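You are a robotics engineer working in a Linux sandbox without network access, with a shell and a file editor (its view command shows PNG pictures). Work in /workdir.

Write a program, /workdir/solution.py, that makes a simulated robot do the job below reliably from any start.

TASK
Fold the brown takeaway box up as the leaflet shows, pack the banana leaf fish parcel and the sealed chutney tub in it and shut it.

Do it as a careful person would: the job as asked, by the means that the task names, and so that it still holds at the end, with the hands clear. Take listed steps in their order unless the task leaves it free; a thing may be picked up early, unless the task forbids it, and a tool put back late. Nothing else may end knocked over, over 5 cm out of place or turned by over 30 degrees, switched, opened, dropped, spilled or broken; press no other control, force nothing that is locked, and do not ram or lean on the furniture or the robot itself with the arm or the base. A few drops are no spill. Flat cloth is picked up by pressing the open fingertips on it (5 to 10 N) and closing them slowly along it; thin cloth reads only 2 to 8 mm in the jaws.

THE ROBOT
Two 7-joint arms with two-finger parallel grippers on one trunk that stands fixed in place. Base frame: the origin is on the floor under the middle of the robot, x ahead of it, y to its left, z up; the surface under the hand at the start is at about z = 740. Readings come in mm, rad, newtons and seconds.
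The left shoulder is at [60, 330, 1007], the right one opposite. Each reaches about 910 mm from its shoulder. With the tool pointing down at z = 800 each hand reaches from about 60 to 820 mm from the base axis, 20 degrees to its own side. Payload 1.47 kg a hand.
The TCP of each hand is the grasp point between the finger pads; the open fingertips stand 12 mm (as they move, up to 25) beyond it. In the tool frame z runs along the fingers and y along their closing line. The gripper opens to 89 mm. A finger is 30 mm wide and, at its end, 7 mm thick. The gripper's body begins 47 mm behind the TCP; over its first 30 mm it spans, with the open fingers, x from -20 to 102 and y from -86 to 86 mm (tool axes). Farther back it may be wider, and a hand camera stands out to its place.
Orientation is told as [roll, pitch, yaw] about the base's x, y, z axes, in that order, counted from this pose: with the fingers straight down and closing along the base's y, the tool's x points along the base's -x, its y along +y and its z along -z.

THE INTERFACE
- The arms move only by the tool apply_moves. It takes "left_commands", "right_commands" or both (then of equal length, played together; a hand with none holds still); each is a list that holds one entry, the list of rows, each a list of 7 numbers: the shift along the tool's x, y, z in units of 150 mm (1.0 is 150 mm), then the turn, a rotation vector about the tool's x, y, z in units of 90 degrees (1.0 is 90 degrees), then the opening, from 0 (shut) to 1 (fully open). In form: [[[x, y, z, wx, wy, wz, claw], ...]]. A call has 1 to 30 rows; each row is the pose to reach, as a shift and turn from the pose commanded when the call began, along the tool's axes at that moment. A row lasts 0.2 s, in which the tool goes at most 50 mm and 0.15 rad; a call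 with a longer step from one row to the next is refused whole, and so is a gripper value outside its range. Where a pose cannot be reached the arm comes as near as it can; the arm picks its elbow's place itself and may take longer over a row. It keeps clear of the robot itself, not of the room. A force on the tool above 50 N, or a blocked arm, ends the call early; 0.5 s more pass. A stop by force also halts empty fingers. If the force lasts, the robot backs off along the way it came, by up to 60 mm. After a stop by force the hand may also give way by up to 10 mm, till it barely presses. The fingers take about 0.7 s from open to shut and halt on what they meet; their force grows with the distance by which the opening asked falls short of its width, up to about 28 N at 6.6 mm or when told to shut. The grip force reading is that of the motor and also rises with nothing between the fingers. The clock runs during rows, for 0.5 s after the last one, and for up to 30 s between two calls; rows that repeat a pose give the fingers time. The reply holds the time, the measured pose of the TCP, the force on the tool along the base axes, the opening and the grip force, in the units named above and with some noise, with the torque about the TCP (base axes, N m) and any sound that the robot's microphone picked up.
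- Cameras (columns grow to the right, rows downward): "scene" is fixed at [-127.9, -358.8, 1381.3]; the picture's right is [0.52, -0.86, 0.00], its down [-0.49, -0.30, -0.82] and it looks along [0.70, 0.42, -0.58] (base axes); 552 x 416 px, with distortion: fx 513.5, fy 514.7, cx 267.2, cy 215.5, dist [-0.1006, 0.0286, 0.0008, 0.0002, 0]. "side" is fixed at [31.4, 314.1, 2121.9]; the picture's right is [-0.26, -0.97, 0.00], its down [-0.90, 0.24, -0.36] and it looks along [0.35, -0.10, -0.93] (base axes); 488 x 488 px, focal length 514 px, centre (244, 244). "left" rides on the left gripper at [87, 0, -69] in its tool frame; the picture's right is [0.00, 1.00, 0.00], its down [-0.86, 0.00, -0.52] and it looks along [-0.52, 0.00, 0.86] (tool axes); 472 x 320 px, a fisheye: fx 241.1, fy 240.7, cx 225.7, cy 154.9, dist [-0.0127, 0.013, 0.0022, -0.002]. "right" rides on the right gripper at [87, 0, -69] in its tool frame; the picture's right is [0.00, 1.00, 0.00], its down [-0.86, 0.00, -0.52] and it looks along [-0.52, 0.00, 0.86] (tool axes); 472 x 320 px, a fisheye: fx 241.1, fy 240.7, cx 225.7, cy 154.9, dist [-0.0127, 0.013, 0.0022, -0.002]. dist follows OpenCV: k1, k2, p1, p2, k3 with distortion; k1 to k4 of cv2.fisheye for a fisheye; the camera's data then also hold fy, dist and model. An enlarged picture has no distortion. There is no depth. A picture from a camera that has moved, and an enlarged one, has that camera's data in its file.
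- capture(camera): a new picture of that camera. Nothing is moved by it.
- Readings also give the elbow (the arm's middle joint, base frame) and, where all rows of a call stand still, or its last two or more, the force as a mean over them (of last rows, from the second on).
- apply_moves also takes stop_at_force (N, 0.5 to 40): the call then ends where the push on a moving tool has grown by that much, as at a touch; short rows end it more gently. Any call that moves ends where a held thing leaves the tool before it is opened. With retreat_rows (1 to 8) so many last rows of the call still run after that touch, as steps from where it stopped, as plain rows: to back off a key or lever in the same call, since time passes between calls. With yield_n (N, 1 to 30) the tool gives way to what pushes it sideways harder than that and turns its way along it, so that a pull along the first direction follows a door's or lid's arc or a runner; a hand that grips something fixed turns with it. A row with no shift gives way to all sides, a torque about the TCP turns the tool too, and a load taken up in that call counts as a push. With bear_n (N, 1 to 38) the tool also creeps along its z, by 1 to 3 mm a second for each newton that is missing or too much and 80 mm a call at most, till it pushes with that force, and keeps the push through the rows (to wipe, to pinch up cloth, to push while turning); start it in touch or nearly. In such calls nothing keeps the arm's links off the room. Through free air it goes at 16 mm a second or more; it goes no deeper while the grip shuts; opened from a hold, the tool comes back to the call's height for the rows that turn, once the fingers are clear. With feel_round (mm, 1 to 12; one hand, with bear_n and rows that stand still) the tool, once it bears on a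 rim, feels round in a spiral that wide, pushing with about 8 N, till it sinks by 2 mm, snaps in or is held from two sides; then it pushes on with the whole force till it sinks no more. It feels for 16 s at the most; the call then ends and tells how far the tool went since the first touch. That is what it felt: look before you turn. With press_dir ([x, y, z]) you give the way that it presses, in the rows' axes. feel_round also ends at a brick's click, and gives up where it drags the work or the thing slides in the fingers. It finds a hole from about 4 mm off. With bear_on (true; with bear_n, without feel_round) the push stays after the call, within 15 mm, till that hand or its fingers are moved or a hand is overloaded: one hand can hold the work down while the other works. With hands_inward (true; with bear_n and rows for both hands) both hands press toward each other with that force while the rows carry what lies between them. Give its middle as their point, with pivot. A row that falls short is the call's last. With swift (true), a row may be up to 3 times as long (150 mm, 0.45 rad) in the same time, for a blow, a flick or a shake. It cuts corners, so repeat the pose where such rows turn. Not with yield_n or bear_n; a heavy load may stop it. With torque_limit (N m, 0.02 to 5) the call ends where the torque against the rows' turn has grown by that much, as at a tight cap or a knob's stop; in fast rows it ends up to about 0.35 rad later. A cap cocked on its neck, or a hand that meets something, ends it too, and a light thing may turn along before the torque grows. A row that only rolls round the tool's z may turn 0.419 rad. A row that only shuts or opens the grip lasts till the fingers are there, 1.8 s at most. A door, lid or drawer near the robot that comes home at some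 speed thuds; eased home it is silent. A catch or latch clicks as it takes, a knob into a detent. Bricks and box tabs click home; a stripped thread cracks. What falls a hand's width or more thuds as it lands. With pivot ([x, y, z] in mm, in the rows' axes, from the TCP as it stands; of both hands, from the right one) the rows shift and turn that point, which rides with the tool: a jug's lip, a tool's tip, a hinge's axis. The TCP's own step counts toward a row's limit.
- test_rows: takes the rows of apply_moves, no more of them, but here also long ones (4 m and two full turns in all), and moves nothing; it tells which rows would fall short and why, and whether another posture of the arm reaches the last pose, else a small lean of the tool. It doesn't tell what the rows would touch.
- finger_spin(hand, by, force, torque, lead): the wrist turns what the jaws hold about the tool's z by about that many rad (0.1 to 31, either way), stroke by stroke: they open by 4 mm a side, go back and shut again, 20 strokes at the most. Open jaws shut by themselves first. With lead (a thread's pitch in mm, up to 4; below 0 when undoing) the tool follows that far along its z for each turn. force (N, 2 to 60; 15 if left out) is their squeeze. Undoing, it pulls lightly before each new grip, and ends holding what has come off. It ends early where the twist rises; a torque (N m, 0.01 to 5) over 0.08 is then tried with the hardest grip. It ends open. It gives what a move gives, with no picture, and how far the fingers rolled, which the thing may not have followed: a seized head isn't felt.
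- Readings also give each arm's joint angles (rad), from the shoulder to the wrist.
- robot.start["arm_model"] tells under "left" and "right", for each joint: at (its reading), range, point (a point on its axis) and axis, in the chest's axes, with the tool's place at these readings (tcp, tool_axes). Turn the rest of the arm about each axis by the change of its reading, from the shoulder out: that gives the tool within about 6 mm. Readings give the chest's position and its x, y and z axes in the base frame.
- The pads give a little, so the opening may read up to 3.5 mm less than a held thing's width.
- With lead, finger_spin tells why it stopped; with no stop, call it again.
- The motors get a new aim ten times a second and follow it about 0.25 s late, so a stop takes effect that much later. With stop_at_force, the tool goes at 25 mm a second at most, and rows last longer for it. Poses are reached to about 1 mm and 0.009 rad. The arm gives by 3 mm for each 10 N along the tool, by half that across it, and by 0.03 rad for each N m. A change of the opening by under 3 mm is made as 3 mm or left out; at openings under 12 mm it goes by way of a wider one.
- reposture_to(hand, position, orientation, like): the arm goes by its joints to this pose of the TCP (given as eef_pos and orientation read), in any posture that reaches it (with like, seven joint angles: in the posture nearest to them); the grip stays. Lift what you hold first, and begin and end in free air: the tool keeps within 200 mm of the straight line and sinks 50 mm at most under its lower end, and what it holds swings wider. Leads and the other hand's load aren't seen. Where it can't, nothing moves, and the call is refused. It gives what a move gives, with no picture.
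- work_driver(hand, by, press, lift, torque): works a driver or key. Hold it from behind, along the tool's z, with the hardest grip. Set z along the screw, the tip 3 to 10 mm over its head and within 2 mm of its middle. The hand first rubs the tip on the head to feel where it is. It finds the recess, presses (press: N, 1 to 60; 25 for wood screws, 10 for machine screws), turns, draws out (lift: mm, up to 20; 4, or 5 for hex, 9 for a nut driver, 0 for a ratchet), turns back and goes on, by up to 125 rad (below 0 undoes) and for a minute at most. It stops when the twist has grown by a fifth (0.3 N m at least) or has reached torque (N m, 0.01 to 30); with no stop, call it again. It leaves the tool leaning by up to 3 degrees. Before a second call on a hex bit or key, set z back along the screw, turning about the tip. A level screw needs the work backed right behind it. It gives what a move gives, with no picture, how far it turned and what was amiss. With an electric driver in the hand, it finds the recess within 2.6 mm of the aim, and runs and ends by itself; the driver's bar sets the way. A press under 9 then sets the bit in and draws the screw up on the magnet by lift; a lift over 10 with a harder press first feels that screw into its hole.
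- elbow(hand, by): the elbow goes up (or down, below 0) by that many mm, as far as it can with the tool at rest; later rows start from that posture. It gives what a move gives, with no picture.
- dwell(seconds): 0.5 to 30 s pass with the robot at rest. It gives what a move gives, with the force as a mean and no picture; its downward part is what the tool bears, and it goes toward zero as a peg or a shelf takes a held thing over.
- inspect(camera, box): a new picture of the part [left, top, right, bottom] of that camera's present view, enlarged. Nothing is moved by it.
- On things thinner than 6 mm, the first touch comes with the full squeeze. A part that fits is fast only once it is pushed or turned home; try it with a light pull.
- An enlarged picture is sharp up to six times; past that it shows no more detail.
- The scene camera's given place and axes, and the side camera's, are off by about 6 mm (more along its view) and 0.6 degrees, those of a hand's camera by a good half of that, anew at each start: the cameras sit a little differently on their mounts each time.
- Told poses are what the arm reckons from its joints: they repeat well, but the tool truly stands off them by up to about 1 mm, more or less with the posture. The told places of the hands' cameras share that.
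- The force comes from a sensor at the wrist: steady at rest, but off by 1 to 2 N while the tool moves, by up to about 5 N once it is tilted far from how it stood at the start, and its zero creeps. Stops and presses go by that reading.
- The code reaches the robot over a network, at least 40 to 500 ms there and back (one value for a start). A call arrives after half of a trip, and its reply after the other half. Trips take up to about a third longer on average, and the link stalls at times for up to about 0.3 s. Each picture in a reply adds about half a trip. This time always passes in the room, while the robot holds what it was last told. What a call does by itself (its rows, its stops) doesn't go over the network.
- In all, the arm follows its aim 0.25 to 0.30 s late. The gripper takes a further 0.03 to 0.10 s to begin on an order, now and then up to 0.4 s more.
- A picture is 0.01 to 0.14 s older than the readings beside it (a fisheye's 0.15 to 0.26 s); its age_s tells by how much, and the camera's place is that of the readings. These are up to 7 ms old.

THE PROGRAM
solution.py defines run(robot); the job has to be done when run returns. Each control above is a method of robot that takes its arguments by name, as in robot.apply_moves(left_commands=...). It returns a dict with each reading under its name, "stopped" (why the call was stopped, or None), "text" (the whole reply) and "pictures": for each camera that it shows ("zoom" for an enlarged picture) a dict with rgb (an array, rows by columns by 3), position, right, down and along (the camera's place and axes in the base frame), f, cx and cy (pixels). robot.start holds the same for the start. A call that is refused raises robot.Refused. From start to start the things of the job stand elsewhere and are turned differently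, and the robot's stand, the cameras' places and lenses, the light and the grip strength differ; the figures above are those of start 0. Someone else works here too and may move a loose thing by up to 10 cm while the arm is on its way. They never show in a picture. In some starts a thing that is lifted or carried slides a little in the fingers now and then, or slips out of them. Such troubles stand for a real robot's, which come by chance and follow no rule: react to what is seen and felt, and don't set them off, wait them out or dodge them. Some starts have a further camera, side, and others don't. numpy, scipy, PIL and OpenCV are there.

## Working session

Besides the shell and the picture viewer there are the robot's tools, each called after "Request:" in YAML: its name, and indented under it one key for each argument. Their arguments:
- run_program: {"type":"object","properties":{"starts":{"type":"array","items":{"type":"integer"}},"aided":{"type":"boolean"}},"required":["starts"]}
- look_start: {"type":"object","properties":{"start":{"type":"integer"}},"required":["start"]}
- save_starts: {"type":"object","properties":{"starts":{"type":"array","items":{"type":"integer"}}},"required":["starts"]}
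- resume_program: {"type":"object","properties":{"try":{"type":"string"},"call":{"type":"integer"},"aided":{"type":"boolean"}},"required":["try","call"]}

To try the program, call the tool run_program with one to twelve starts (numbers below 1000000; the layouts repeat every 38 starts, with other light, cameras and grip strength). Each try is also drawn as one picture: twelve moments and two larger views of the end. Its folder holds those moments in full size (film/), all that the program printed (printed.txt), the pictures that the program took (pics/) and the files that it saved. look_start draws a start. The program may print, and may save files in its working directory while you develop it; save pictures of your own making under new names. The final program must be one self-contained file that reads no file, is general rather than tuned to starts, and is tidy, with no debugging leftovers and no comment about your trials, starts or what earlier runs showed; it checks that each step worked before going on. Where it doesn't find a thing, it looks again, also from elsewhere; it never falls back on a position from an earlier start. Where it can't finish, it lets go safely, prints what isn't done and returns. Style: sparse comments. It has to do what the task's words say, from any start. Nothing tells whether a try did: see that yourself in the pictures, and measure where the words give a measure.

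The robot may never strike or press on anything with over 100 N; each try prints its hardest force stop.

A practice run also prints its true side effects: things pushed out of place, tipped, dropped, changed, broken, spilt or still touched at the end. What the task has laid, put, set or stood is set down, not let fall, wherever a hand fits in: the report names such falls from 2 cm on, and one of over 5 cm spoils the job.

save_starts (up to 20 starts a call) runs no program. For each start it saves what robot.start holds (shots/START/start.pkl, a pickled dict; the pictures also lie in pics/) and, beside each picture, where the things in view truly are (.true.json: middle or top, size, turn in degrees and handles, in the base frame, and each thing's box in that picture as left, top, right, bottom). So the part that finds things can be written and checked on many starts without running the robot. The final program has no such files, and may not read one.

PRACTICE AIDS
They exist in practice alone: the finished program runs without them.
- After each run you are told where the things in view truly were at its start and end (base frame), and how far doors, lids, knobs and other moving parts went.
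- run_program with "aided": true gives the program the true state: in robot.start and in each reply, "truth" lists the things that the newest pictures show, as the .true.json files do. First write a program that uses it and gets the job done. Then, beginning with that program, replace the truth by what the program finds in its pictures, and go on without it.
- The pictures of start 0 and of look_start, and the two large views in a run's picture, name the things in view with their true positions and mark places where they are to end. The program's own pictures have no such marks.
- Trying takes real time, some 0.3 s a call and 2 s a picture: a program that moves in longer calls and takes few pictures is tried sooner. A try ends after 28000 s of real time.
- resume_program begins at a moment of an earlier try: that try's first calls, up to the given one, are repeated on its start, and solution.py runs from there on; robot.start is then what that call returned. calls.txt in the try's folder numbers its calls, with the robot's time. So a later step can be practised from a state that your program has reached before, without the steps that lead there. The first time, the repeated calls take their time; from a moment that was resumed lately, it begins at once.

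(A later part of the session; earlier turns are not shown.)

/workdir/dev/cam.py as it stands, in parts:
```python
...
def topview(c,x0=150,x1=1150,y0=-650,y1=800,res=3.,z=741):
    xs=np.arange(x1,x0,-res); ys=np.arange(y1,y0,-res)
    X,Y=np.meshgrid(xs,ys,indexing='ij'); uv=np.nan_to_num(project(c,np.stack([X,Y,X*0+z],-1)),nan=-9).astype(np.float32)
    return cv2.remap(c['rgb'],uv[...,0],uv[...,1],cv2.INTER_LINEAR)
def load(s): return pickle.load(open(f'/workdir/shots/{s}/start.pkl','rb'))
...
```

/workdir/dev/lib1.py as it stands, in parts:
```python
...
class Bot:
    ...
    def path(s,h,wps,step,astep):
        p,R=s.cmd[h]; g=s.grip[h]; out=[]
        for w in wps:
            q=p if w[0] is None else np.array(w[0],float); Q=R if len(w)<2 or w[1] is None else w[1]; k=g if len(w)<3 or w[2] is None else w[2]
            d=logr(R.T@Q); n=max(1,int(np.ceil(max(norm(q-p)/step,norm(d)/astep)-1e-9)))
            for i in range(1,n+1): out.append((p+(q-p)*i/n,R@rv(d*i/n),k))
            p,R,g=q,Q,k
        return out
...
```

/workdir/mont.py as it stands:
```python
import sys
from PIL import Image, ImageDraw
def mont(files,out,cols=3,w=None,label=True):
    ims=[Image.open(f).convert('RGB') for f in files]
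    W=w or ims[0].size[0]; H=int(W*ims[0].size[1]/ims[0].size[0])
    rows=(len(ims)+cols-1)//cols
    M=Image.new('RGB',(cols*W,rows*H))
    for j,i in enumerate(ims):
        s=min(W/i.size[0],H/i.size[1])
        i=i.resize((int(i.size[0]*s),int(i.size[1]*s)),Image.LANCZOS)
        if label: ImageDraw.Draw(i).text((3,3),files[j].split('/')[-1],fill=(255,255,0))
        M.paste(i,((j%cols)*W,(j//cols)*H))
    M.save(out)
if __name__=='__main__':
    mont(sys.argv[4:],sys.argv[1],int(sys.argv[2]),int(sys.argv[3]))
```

Request:
resume_program:
  try: "050_start28"
  call: 264
  aided: true

```text
start 28: the program ran to its end; ended at 627 s after 36 calls; force stops 0; side effects: none; picture: runs/051_start28/film.png
truly, at the start (base frame, mm): brown takeaway box middle [394.0, 131.0, 741.0], turned -92.0 degrees; banana leaf fish parcel middle [328.0, -192.0, 758.0], turned 137.0 degrees; brown takeaway box inside top [396.0, 131.0, 743.0], turned -92.0 degrees; sealed chutney tub middle [393.0, -122.0, 760.0], turned 137.0 degrees; small steel tray middle [352.0, -166.0, 746.0], turned 137.0 degrees; brown takeaway box back wall middle [506.0, 127.0, 741.0], turned to -0.0 degrees (shut 90.0, open 0.0); brown takeaway box right back ear middle [501.0, 4.0, 741.0], turned to 0.0 degrees (shut 90.0, open 0.0); brown takeaway box right side middle [390.0, 7.0, 741.0], turned to 0.0 degrees (shut 90.0, open 0.0); brown takeaway box left side middle [398.0, 255.0, 741.0], turned to 0.0 degrees (shut 90.0, open 0.0); brown takeaway box left back ear middle [509.0, 251.0, 741.0], turned to 0.0 degrees (shut 90.0, open 0.0); brown takeaway box front wall middle [282.0, 135.0, 741.0], turned to -0.0 degrees (shut 90.0, open 0.0); brown takeaway box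 left front ear middle [286.0, 259.0, 741.0], turned to -0.0 degrees (shut 90.0, open 0.0); brown takeaway box lid middle [612.0, 124.0, 741.0], turned to 0.0 degrees (shut 90.0, open 0.0); brown takeaway box wall top middle [254.0, 136.0, 741.0], turned to -0.0 degrees (shut 90.0, open 0.0); brown takeaway box right front ear middle [277.0, 11.0, 741.0], turned to -0.0 degrees (shut 90.0, open 0.0); brown takeaway box right lid wing middle [612.0, 10.0, 741.0], turned to 0.0 degrees (shut 90.0, open 0.0)
truly, at the end (base frame, mm): brown takeaway box middle [400.0, 110.0, 741.0], turned -90.0 degrees; banana leaf fish parcel middle [410.0, 143.0, 757.0], turned 180.0 degrees; brown takeaway box inside top [402.0, 110.0, 743.0], turned -90.0 degrees; sealed chutney tub middle [411.0, 59.0, 759.0], turned 180.0 degrees; brown takeaway box wall top middle [317.0, 110.0, 792.0], turned to 87.2 degrees (shut 90.0, open 0.0); brown takeaway box front wall middle [313.0, 110.0, 767.0], turned to 89.4 degrees (shut 90.0, open 0.0); brown takeaway box inner wall middle [320.0, 110.0, 767.0], turned to 92.0 degrees (shut 90.0, open 0.0); brown takeaway box lid flap middle [325.0, 110.0, 768.0], turned to 86.2 degrees (shut 90.0, open 0.0); brown takeaway box right side middle [401.0, 11.0, 767.0], turned to 89.6 degrees (shut 90.0, open 0.0); brown takeaway box right lid wing middle [405.0, 17.0, 771.0], turned to 94.5 degrees (shut 90.0, open 0.0); brown takeaway box lid middle [407.0, 110.0, 790.0], turned to 93.5 degrees (shut 90.0, open 0.0); brown takeaway box left lid wing middle [404.0, 205.0, 770.0], turned to 88.4 degrees (shut 90.0, open 0.0); brown takeaway box left side middle [400.0, 210.0, 767.0], turned to 89.5 degrees (shut 90.0, open 0.0); brown takeaway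 box back wall middle [488.0, 111.0, 767.0], turned to 87.5 degrees (shut 90.0, open 0.0); small steel tray middle [352.0, -166.0, 746.0], turned 137.0 degrees; brown takeaway box left back ear middle [483.0, 182.0, 767.0], turned to 89.4 degrees (shut 90.0, open 0.0)
truly, parts that move: brown takeaway box back wall turns from 90 (shut) to 0 (open) degrees: -0 at the start, -0.2 to 90.5 on the way, 87.5 at the end; brown takeaway box right back ear turns from 90 (shut) to 0 (open) degrees: 0 at the start, 0 to 90 on the way, 89.4 at the end; brown takeaway box right side turns from 90 (shut) to 0 (open) degrees: 0 at the start, 0 to 89.9 on the way, 89.6 at the end; brown takeaway box left side turns from 90 (shut) to 0 (open) degrees: 0 at the start, 0 to 89.9 on the way, 89.5 at the end; brown takeaway box left back ear turns from 90 (shut) to 0 (open) degrees: 0 at the start, 0 to 90 on the way, 89.4 at the end; brown takeaway box front wall turns from 90 (shut) to 0 (open) degrees: -0 at the start, -0 to 90 on the way, 89.4 at the end; brown takeaway box left front ear turns from 90 (shut) to 0 (open) degrees: -0 at the start, -0 to -0 on the way, -0 at the end; brown takeaway box lid turns from 90 (shut) to 0 (open) degrees: 0 at the start, -6.7 to 93.5 on the way, 93.5 at the end
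 403,111,741 y-90 t0 BW=90 FW=89 IW=92 L=69 LBE=90 LF=57 LLW=88 LS=89 RBE=90 RLW=95 RS=89 WT=87
   -100 t=573 [   0.7 -101.    57.1] F [ 0.8 -1.1 -0.8] w 0.0 shift [0. 0.]
   -100 t=573 [ 0.1 57.6 71.1] F [-0.3  1.8  2.9] w 0.0 shift [0. 0.]
    402,111,741 y-90 t0 BW=90 FW=89 IW=92 L=68 LBE=89 LF=66 LLW=88 RBE=89 RFE=89 RLW=95 RS=89 WT=87
   -90 t=575 [  0.5 -91.1  56.7] F [-0.2 -2.2 -1.4] w 0.0 shift [0. 0.]
   -90 t=575 [ 0.1 58.8 72.8] F [-0.9  2.6  5.8] w 0.0 shift [0. 0.]
    402,111,741 y-90 t0 BW=89 FW=89 IW=92 L=66 LBE=89 LF=81 LLW=88 RBE=89 RFE=89 RLW=95 RS=89 WT=87
   -81 t=576 [  0.3 -82.3  57. ] F [-0.6 -2.5 -1.8] w 0.0 shift [0. 0.]
   -81 t=576 [ 0.1 59.8 74. ] F [-1.2  3.1  7.5] w 0.0 shift [0. 0.]
    402,111,741 y-90 t0 BW=89 FW=89 IW=92 L=65 LBE=89 LF=93 LLW=88 RBE=89 RFE=89 RLW=95 RS=89 WT=87
   75 t=578 [ 0.4 60.  73.4] F [-2.1  2.9 14.1] w 0.0 shift [0. 0.]
   75 t=578 [  0.7 -82.8  55.8] F [-0.6 -2.7 -3.3] w 0.0 shift [0. 0.]
    402,110,741 y-90 t0 BW=88 FW=89 IW=92 L=67 LBE=89 LF=92 LLW=88 RBE=89 RFE=89 RLW=95 RS=89 WT=87
   80 t=580 [ 0.6 57.  65.4] F [0.  3.  6.9] w 0.0 shift [0. 0.]
   80 t=580 [  0.4 -82.5  57. ] F [-0.  -2.7 -1.7] w 0.0 shift [0. 0.]
    402,110,741 y-90 t0 BW=89 FW=89 IW=92 L=76 LBE=89 LF=99 LLW=88 RBE=89 RFE=89 RLW=95 RS=89 WT=87
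   84 t=581 [ 0.4 57.4 63.1] F [0.3 4.1 8.5] w 0.0 shift [0. 0.]
   84 t=581 [  0.7 -83.1  56.6] F [ 0.1 -4.  -2.4] w 0.0 shift [0. 0.]
    402,110,741 y-90 t0 BW=88 FW=89 IW=92 L=79 LBE=89 LF=95 LLW=88 LS=89 RBE=89 RFE=89 RLW=95 WT=87
   82 t=587 [  0.4 -30.2  70.6] F [-0.6  0.4 -0.8] w 0.0 shift [0. 0.]
    400,110,741 y-90 t0 BW=87 FW=89 IW=92 L=87 LBE=89 LF=90 LLW=88 LS=89 RBE=89 RLW=95 RS=89 WT=87
   87 t=589 [  0.1 -31.5  59.1] F [-0.3  0.3  0. ] w 0.0 shift [0. 0.]
    400,110,741 y-90 t0 BW=87 FW=89 IW=92 L=90 LBE=89 LF=89 LLW=88 LS=89 RBE=89 RLW=94 RS=89 WT=87
   89 t=591 [  0.3 -31.8  55.2] F [-0.3  0.5  0.4] w 0.0 shift [0. 0.]
    400,110,741 y-90 t0 BW=87 FW=89 IW=92 L=91 LBE=89 LF=87 LLW=88 LS=89 RBE=89 RLW=94 RS=89 WT=87
   90.5 t=593 [  0.4 -31.4  51.4] F [-0.2  0.2  0.7] w 0.0 shift [0. 0.]
    400,110,741 y-90 t0 BW=87 FW=89 IW=92 L=93 LBE=89 LF=86 LLW=88 LS=89 RBE=89 RLW=94 RS=89 WT=87
    400,110,741 y-90 t0 BW=87 FW=89 IW=92 L=93 LBE=89 LF=86 LLW=88 LS=89 RBE=89 RLW=94 RS=89 WT=87
    400,110,741 y-90 t0 BW=87 FW=89 IW=92 L=93 LBE=89 LF=86 LLW=88 LS=89 RLW=94 RS=89 WT=87
    400,110,741 y-90 t0 BW=87 FW=89 IW=92 L=93 LBE=89 LF=86 LLW=88 LS=89 RLW=94 RS=89 WT=87
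```

```bash
cd /workdir; head -8 runs/051_start28/printed.txt; F=($(ls runs/051_start28/pics/*zoom*.png | tail -15)); python3 mont.py pics/a.png 3 600 ${F[0]} ${F[1]} ${F[4]} ${F[5]} ${F[7]} ${F[14]}
```

```text
    400,111,741 y-90 t0 BW=38 FW=89 IW=92 L=-2 LBE=85 LF=57 LLW=88 LS=89 RBE=85 RLW=95 RS=89 WT=87
   40 t=565 [  0.2  14.2 159. ] F [-0.3  1.3  0.1] w 0.0 shift [0. 0.]
   40 t=565 [  1.  -96.2  28.8] F [-0.3 -0.1 -0.5] w 0.0 shift [0. 0.]
    403,111,741 y-90 t0 BW=90 FW=89 IW=92 L=39 LBE=90 LF=57 LLW=88 LS=89 RBE=90 RLW=95 RS=89 WT=87
   70 t=571 [ 0.3 58.  70.7] F [0.  1.4 1.8] w 0.0 shift [0. 0.]
    403,111,741 y-90 t0 BW=90 FW=89 IW=92 L=69 LBE=90 LF=57 LLW=88 LS=89 RBE=90 RLW=95 RS=89 WT=87
   -100 t=573 [   0.7 -101.    57.1] F [ 0.8 -1.1 -0.8] w 0.0 shift [0. 0.]
   -100 t=573 [ 0.1 57.6 71.1] F [-0.3  1.8  2.9] w 0.0 shift [0. 0.]
```

View /workdir/pics/a.png

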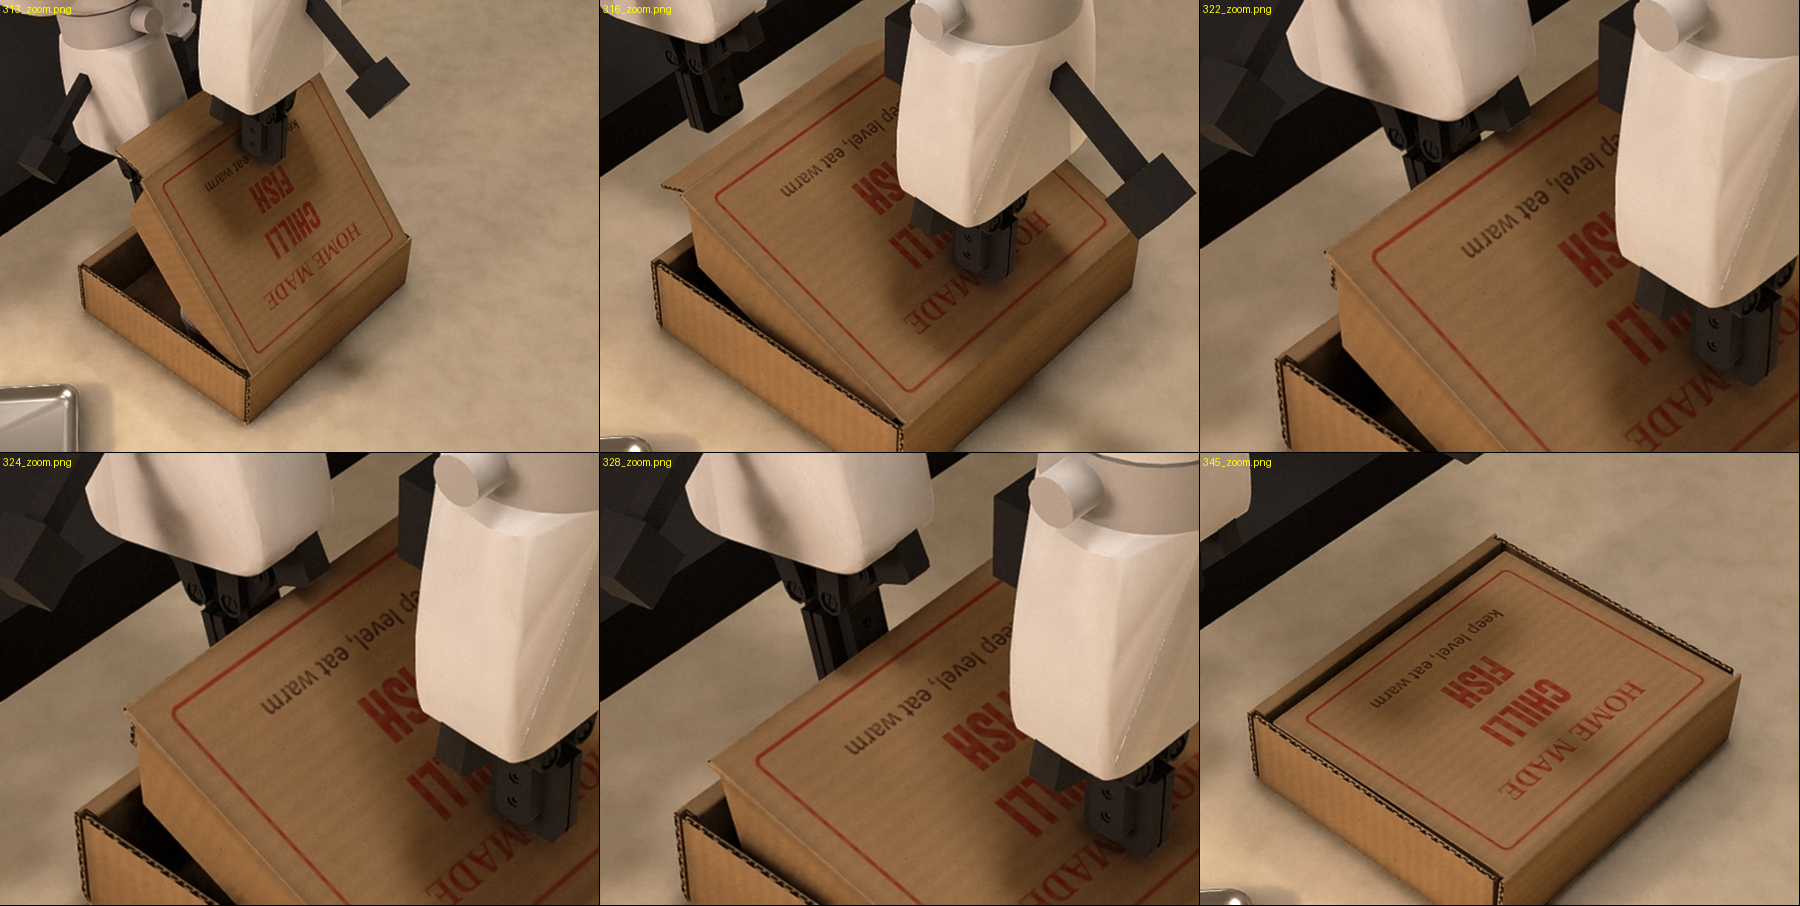

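View /workdir/pics/m0.png

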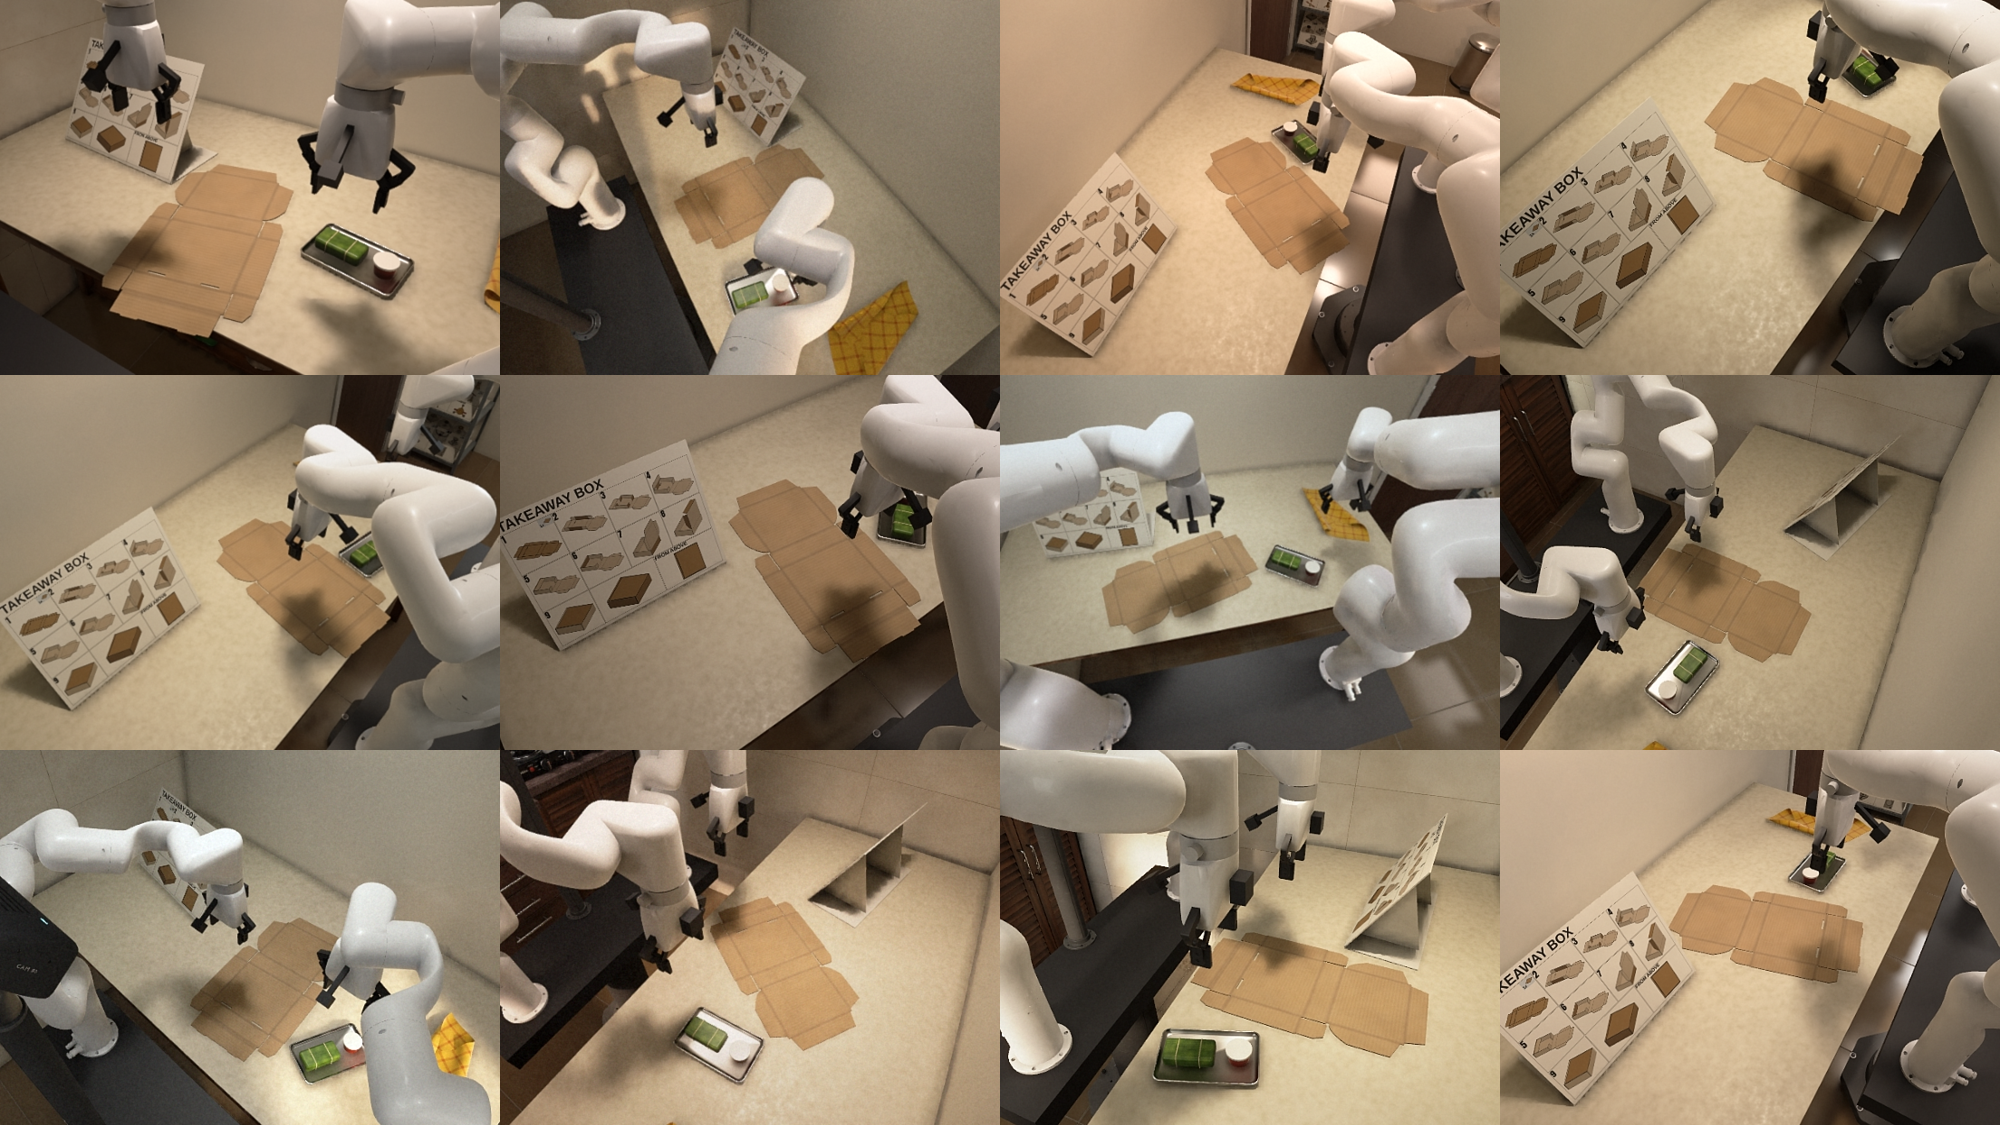

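```bash
cd /workdir; cat dev/cam.py; cat geo.py | head -40; python3 - <<'E'
import json,glob,pickle
for s in list(range(38))+[66,104]:
    T={}
    for f in glob.glob(f'shots/{s}/pics/*.true.json'):
        for t in json.load(open(f))['things']: T[t['name']]=t
    st=pickle.load(open(f'shots/{s}/start.pkl','rb'))
    g=lambda n:(T[n]['centre'][:2]+[T[n].get('yaw')]) if n in T else None
    f=lambda v: '-' if v is None else '%4d %4d %4s'%(v[0],v[1],'-' if v[2] is None else int(v[2]))
    c=st['pictures']['scene']
    print('%3d'%s,'box',f(g('brown takeaway box')),'| tray',f(g('small steel tray')),'| leaf',f(g('takeaway box leaflet')),'| scene',[int(x) for x in c['position']],'side' in st['pictures'],T['brown takeaway box']['foot_top_z'][0], [k for k in T if 'takeaway' not in k and k not in('small steel tray','sealed chutney tub','banana leaf fish parcel')])
E
```

```text
import numpy as np, cv2, pickle, json
def project(c,P):
    d=np.asarray(P,float)-np.asarray(c['position']); z=d@np.asarray(c['along']); z=np.where(z>1e-3,z,np.nan)
    x=d@np.asarray(c['right'])/z; y=d@np.asarray(c['down'])/z
    m=c.get('model'); r2=x*x+y*y
    if m=='fisheye':
        k=c['dist']; r=np.sqrt(r2)+1e-12; t=np.arctan(r); t2=t*t
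        s=t*(1+t2*(k[0]+t2*(k[1]+t2*(k[2]+t2*k[3]))))/r; x,y=x*s,y*s
    elif m:
        k1,k2,p1,p2,k3=c['dist']; s=1+r2*(k1+r2*(k2+r2*k3))
        x,y=x*s+2*p1*x*y+p2*(r2+2*x*x),y*s+p1*(r2+2*y*y)+2*p2*x*y
        x=np.where(r2<1.2,x,np.nan)
    return np.stack([c['cx']+c['f']*x,c['cy']+c.get('fy',c['f'])*y],-1)
def topview(c,x0=150,x1=1150,y0=-650,y1=800,res=3.,z=741):
    xs=np.arange(x1,x0,-res); ys=np.arange(y1,y0,-res)
    X,Y=np.meshgrid(xs,ys,indexing='ij'); uv=np.nan_to_num(project(c,np.stack([X,Y,X*0+z],-1)),nan=-9).astype(np.float32)
    return cv2.remap(c['rgb'],uv[...,0],uv[...,1],cv2.INTER_LINEAR)
def load(s): return pickle.load(open(f'/workdir/shots/{s}/start.pkl','rb'))
def truth(s):
    T={}
    for c in ['scene','left','side','right']:
        try: d=json.load(open(f'/workdir/shots/{s}/pics/000_{c}.true.json'))
        except: continue
        for t in d['things']: T.setdefault(t['name'],t)
    return T
import json,pickle,collections
import numpy as np
acc=collections.defaultdict(list)
for s in range(38):
    T={}
    for c in ['scene','left','side','right']:
        try: d=json.load(open(f'shots/{s}/pics/000_{c}.true.json'))
        except: continue
        for t in d['things']: T.setdefault(t['name'],t)
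    b=T['brown takeaway box']
    # refine yaw from parts
    f=np.array(T['brown takeaway box front wall']['centre']) if 'brown takeaway box front wall' in T else None
    a=np.radians(b['yaw']); R=np.array([[np.cos(a),-np.sin(a),0],[np.sin(a),np.cos(a),0],[0,0,1]]); c=np.array(b['centre'])
    for n,t in T.items():
        if 'pivot' in t:
            acc[n].append(np.r_[R.T@(np.array(t['centre'])-c),R.T@(np.array(t['pivot'])-c),R.T@np.array(t['axis']),R.T@(np.array(t.get('handles',[t['centre']])[0])-c),t['shut_open']])
        elif 'top' in t: acc[n].append(np.r_[R.T@(np.array(t['top'])-c)])
np.set_printoptions(precision=1,suppress=True,linewidth=200)
for n,v in acc.items(): print(n[19:].ljust(18),len(v),np.mean(v,0), np.std(v,0).max().round(1))
  0 box  445   88  -76 | tray  591 -194   -8 | leaf - | scene [-127, -358, 1381] True 740.0 []
  1 box  475  178  -89 | tray  392 -152   82 | leaf - | scene [213, -348, 1695] True 740.0 ['yellow napkin']
  2 box  463    3 -123 | tray  525 -301   59 | leaf - | scene [331, 647, 1699] True 740.0 []
  3 box  420   37  -82 | tray  529 -241   73 | leaf - | scene [198, 710, 1696] True 740.0 []
  4 box  430   62  -98 | tray  388 -187  -10 | leaf - | scene [121, 728, 1663] True 740.0 []
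  5 box  488  107  -96 | tray  540 -174   40 | leaf - | scene [114, 650, 1615] True 740.0 []
  6 box  490   29   14 | tray  432 -314  -37 | leaf - | scene [-29, -15, 1489] True 740.0 ['yellow napkin']
  7 box  446  189  -92 | tray  534  -93  -11 | leaf - | scene [879, -458, 1956] True 740.0 []
  8 box  470  100  -83 | tray  466 -168   65 | leaf - | scene [-109, -416, 1868] True 740.0 []
  9 box  529  219 -123 | tray  587 -129   92 | leaf - | scene [821, -368, 1520] True 740.0 []
 10 box  454   45  -92 | tray  390 -225  108 | leaf - | scene [629, -650, 1397] True 740.0 []
 11 box  502  128  -74 | tray  555 -164  179 | leaf - | scene [220, 867, 1576] True 740.0 ['yellow napkin']
 12 box  499  127 -100 | tray  602 -190    7 | leaf - | scene [401, -365, 1714] True 740.0 []
 13 box  505  126  -70 | tray - | leaf - | scene [-25, 4, 1492] True 740.0 ['yellow napkin']
 14 box  547  146  -82 | tray  534 -182  -21 | leaf - | scene [-42, 800, 1409] True 740.0 []
 15 box  458  126   33 | tray  523 -266   11 | leaf - | scene [-81, -328, 1657] True 740.0 []
 16 box  446  277 -104 | tray  448 -118  -38 | leaf - | scene [120, 738, 1709] True 740.0 []
 17 box  516   -3 -100 | tray  475 -296   24 | leaf - | scene [788, -747, 1402] True 740.0 []
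 18 box  405  171  -62 | tray  533 -132  -13 | leaf - | scene [38, -587, 1890] True 740.0 []
 19 box  532  176 -132 | tray  461 -132  -83 | leaf - | scene [825, -586, 1965] True 740.0 []
 20 box  478  181  -11 | tray  420 -142   19 | leaf - | scene [919, -181, 1655] True 740.0 []
 21 box  509  209 -114 | tray - | leaf - | scene [235, -554, 1786] True 740.0 []
 22 box  522  165  -87 | tray  372 -100   22 | leaf - | scene [137, 823, 1665] True 740.0 []
 23 box  466   -9  -87 | tray  503 -316   25 | leaf - | scene [663, -712, 1513] True 740.0 []
 24 box  460  185  -97 | tray  450 -105  147 | leaf - | scene [632, -604, 1420] True 740.0 []
 25 box  411   28  -85 | tray  366 -272  146 | leaf - | scene [797, -711, 1457] True 740.0 []
 26 box  358  113  -91 | tray  465 -221 -147 | leaf - | scene [500, -710, 1401] True 740.0 ['yellow napkin']
 27 box  500   82 -100 | tray - | leaf - | scene [405, -982, 1449] True 740.0 []
 28 box  394  131  -92 | tray  352 -166  137 | leaf - | scene [860, -458, 1498] True 740.0 []
 29 box  540  143 -127 | tray  512 -163  -23 | leaf - | scene [206, 859, 1685] True 740.0 []
 30 box  500  201 -111 | tray  442  -79  122 | leaf - | scene [-137, -214, 1434] True 740.0 []
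 31 box  469   96  -94 | tray  451 -193   65 | leaf - | scene [496, -700, 1377] True 740.0 []
 32 box  486  147 -124 | tray  403 -172 -170 | leaf - | scene [545, -650, 1503] True 740.0 []
 33 box  509  191  -67 | tray  492 -117   42 | leaf - | scene [221, 802, 1704] True 740.0 ['yellow napkin']
 34 box  491  210 -105 | tray  468 -146  -46 | leaf - | scene [445, -990, 1608] True 740.0 []
 35 box  518  197 -136 | tray  437 -137  -69 | leaf - | scene [49, 799, 1703] True 740.0 []
 36 box  366   66  -89 | tray  403 -258   41 | leaf - | scene [705, -373, 1673] True 740.0 []
 37 box  476  155 -106 | tray  559 -131 -101 | leaf - | scene [316, 822, 1691] True 740.0 ['yellow napkin']
 66 box  394  131  -92 | tray  352 -166  137 | leaf - | scene [72, 814, 1609] True 740.0 []
104 box  394  131  -92 | tray  352 -166  137 | leaf - | scene [695, -586, 1441] True 740.0 []
```

```bash
cd /workdir; python3 mont.py pics/a.png 4 472 shots/0/pics/000_left.png shots/0/pics/000_right.png shots/6/pics/000_left.png shots/6/pics/000_right.png shots/14/pics/000_left.png shots/14/pics/000_right.png shots/22/pics/000_left.png shots/22/pics/000_right.png; cat runs/051_start28/pics/345_zoom.json | head -c 900; python3 - <<'E'
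import sys; sys.path.insert(0,'dev')
import cam,cv2,numpy as np
ims=[]
for s in range(38):
    st=cam.load(s); c=st['pictures']['side']
    im=cam.topview(c,100,1150,-600,800,4.5).copy()
    for x in range(200,1100,200): cv2.line(im,(0,int((1150-x)/4.5)),(8,int((1150-x)/4.5)),(255,0,0),1)
    cv2.putText(im,str(s),(2,14),0,.5,(255,255,0),1); ims.append(im)
ims+=[ims[0]*0]*4
cv2.imwrite('pics/tops.png',np.vstack([np.hstack(ims[i:i+6]) for i in range(0,42,6)])[...,::-1])
E
```

```text
{"position": [860.5, -458.4, 1498.4], "right": [0.7409, 0.6716, 0.0], "down": [0.4625, -0.5102, -0.7251], "along": [-0.487, 0.5372, -0.6886], "f": 1749.9, "cx": 205.4, "cy": 195.4, "age_s": 0.093}
```

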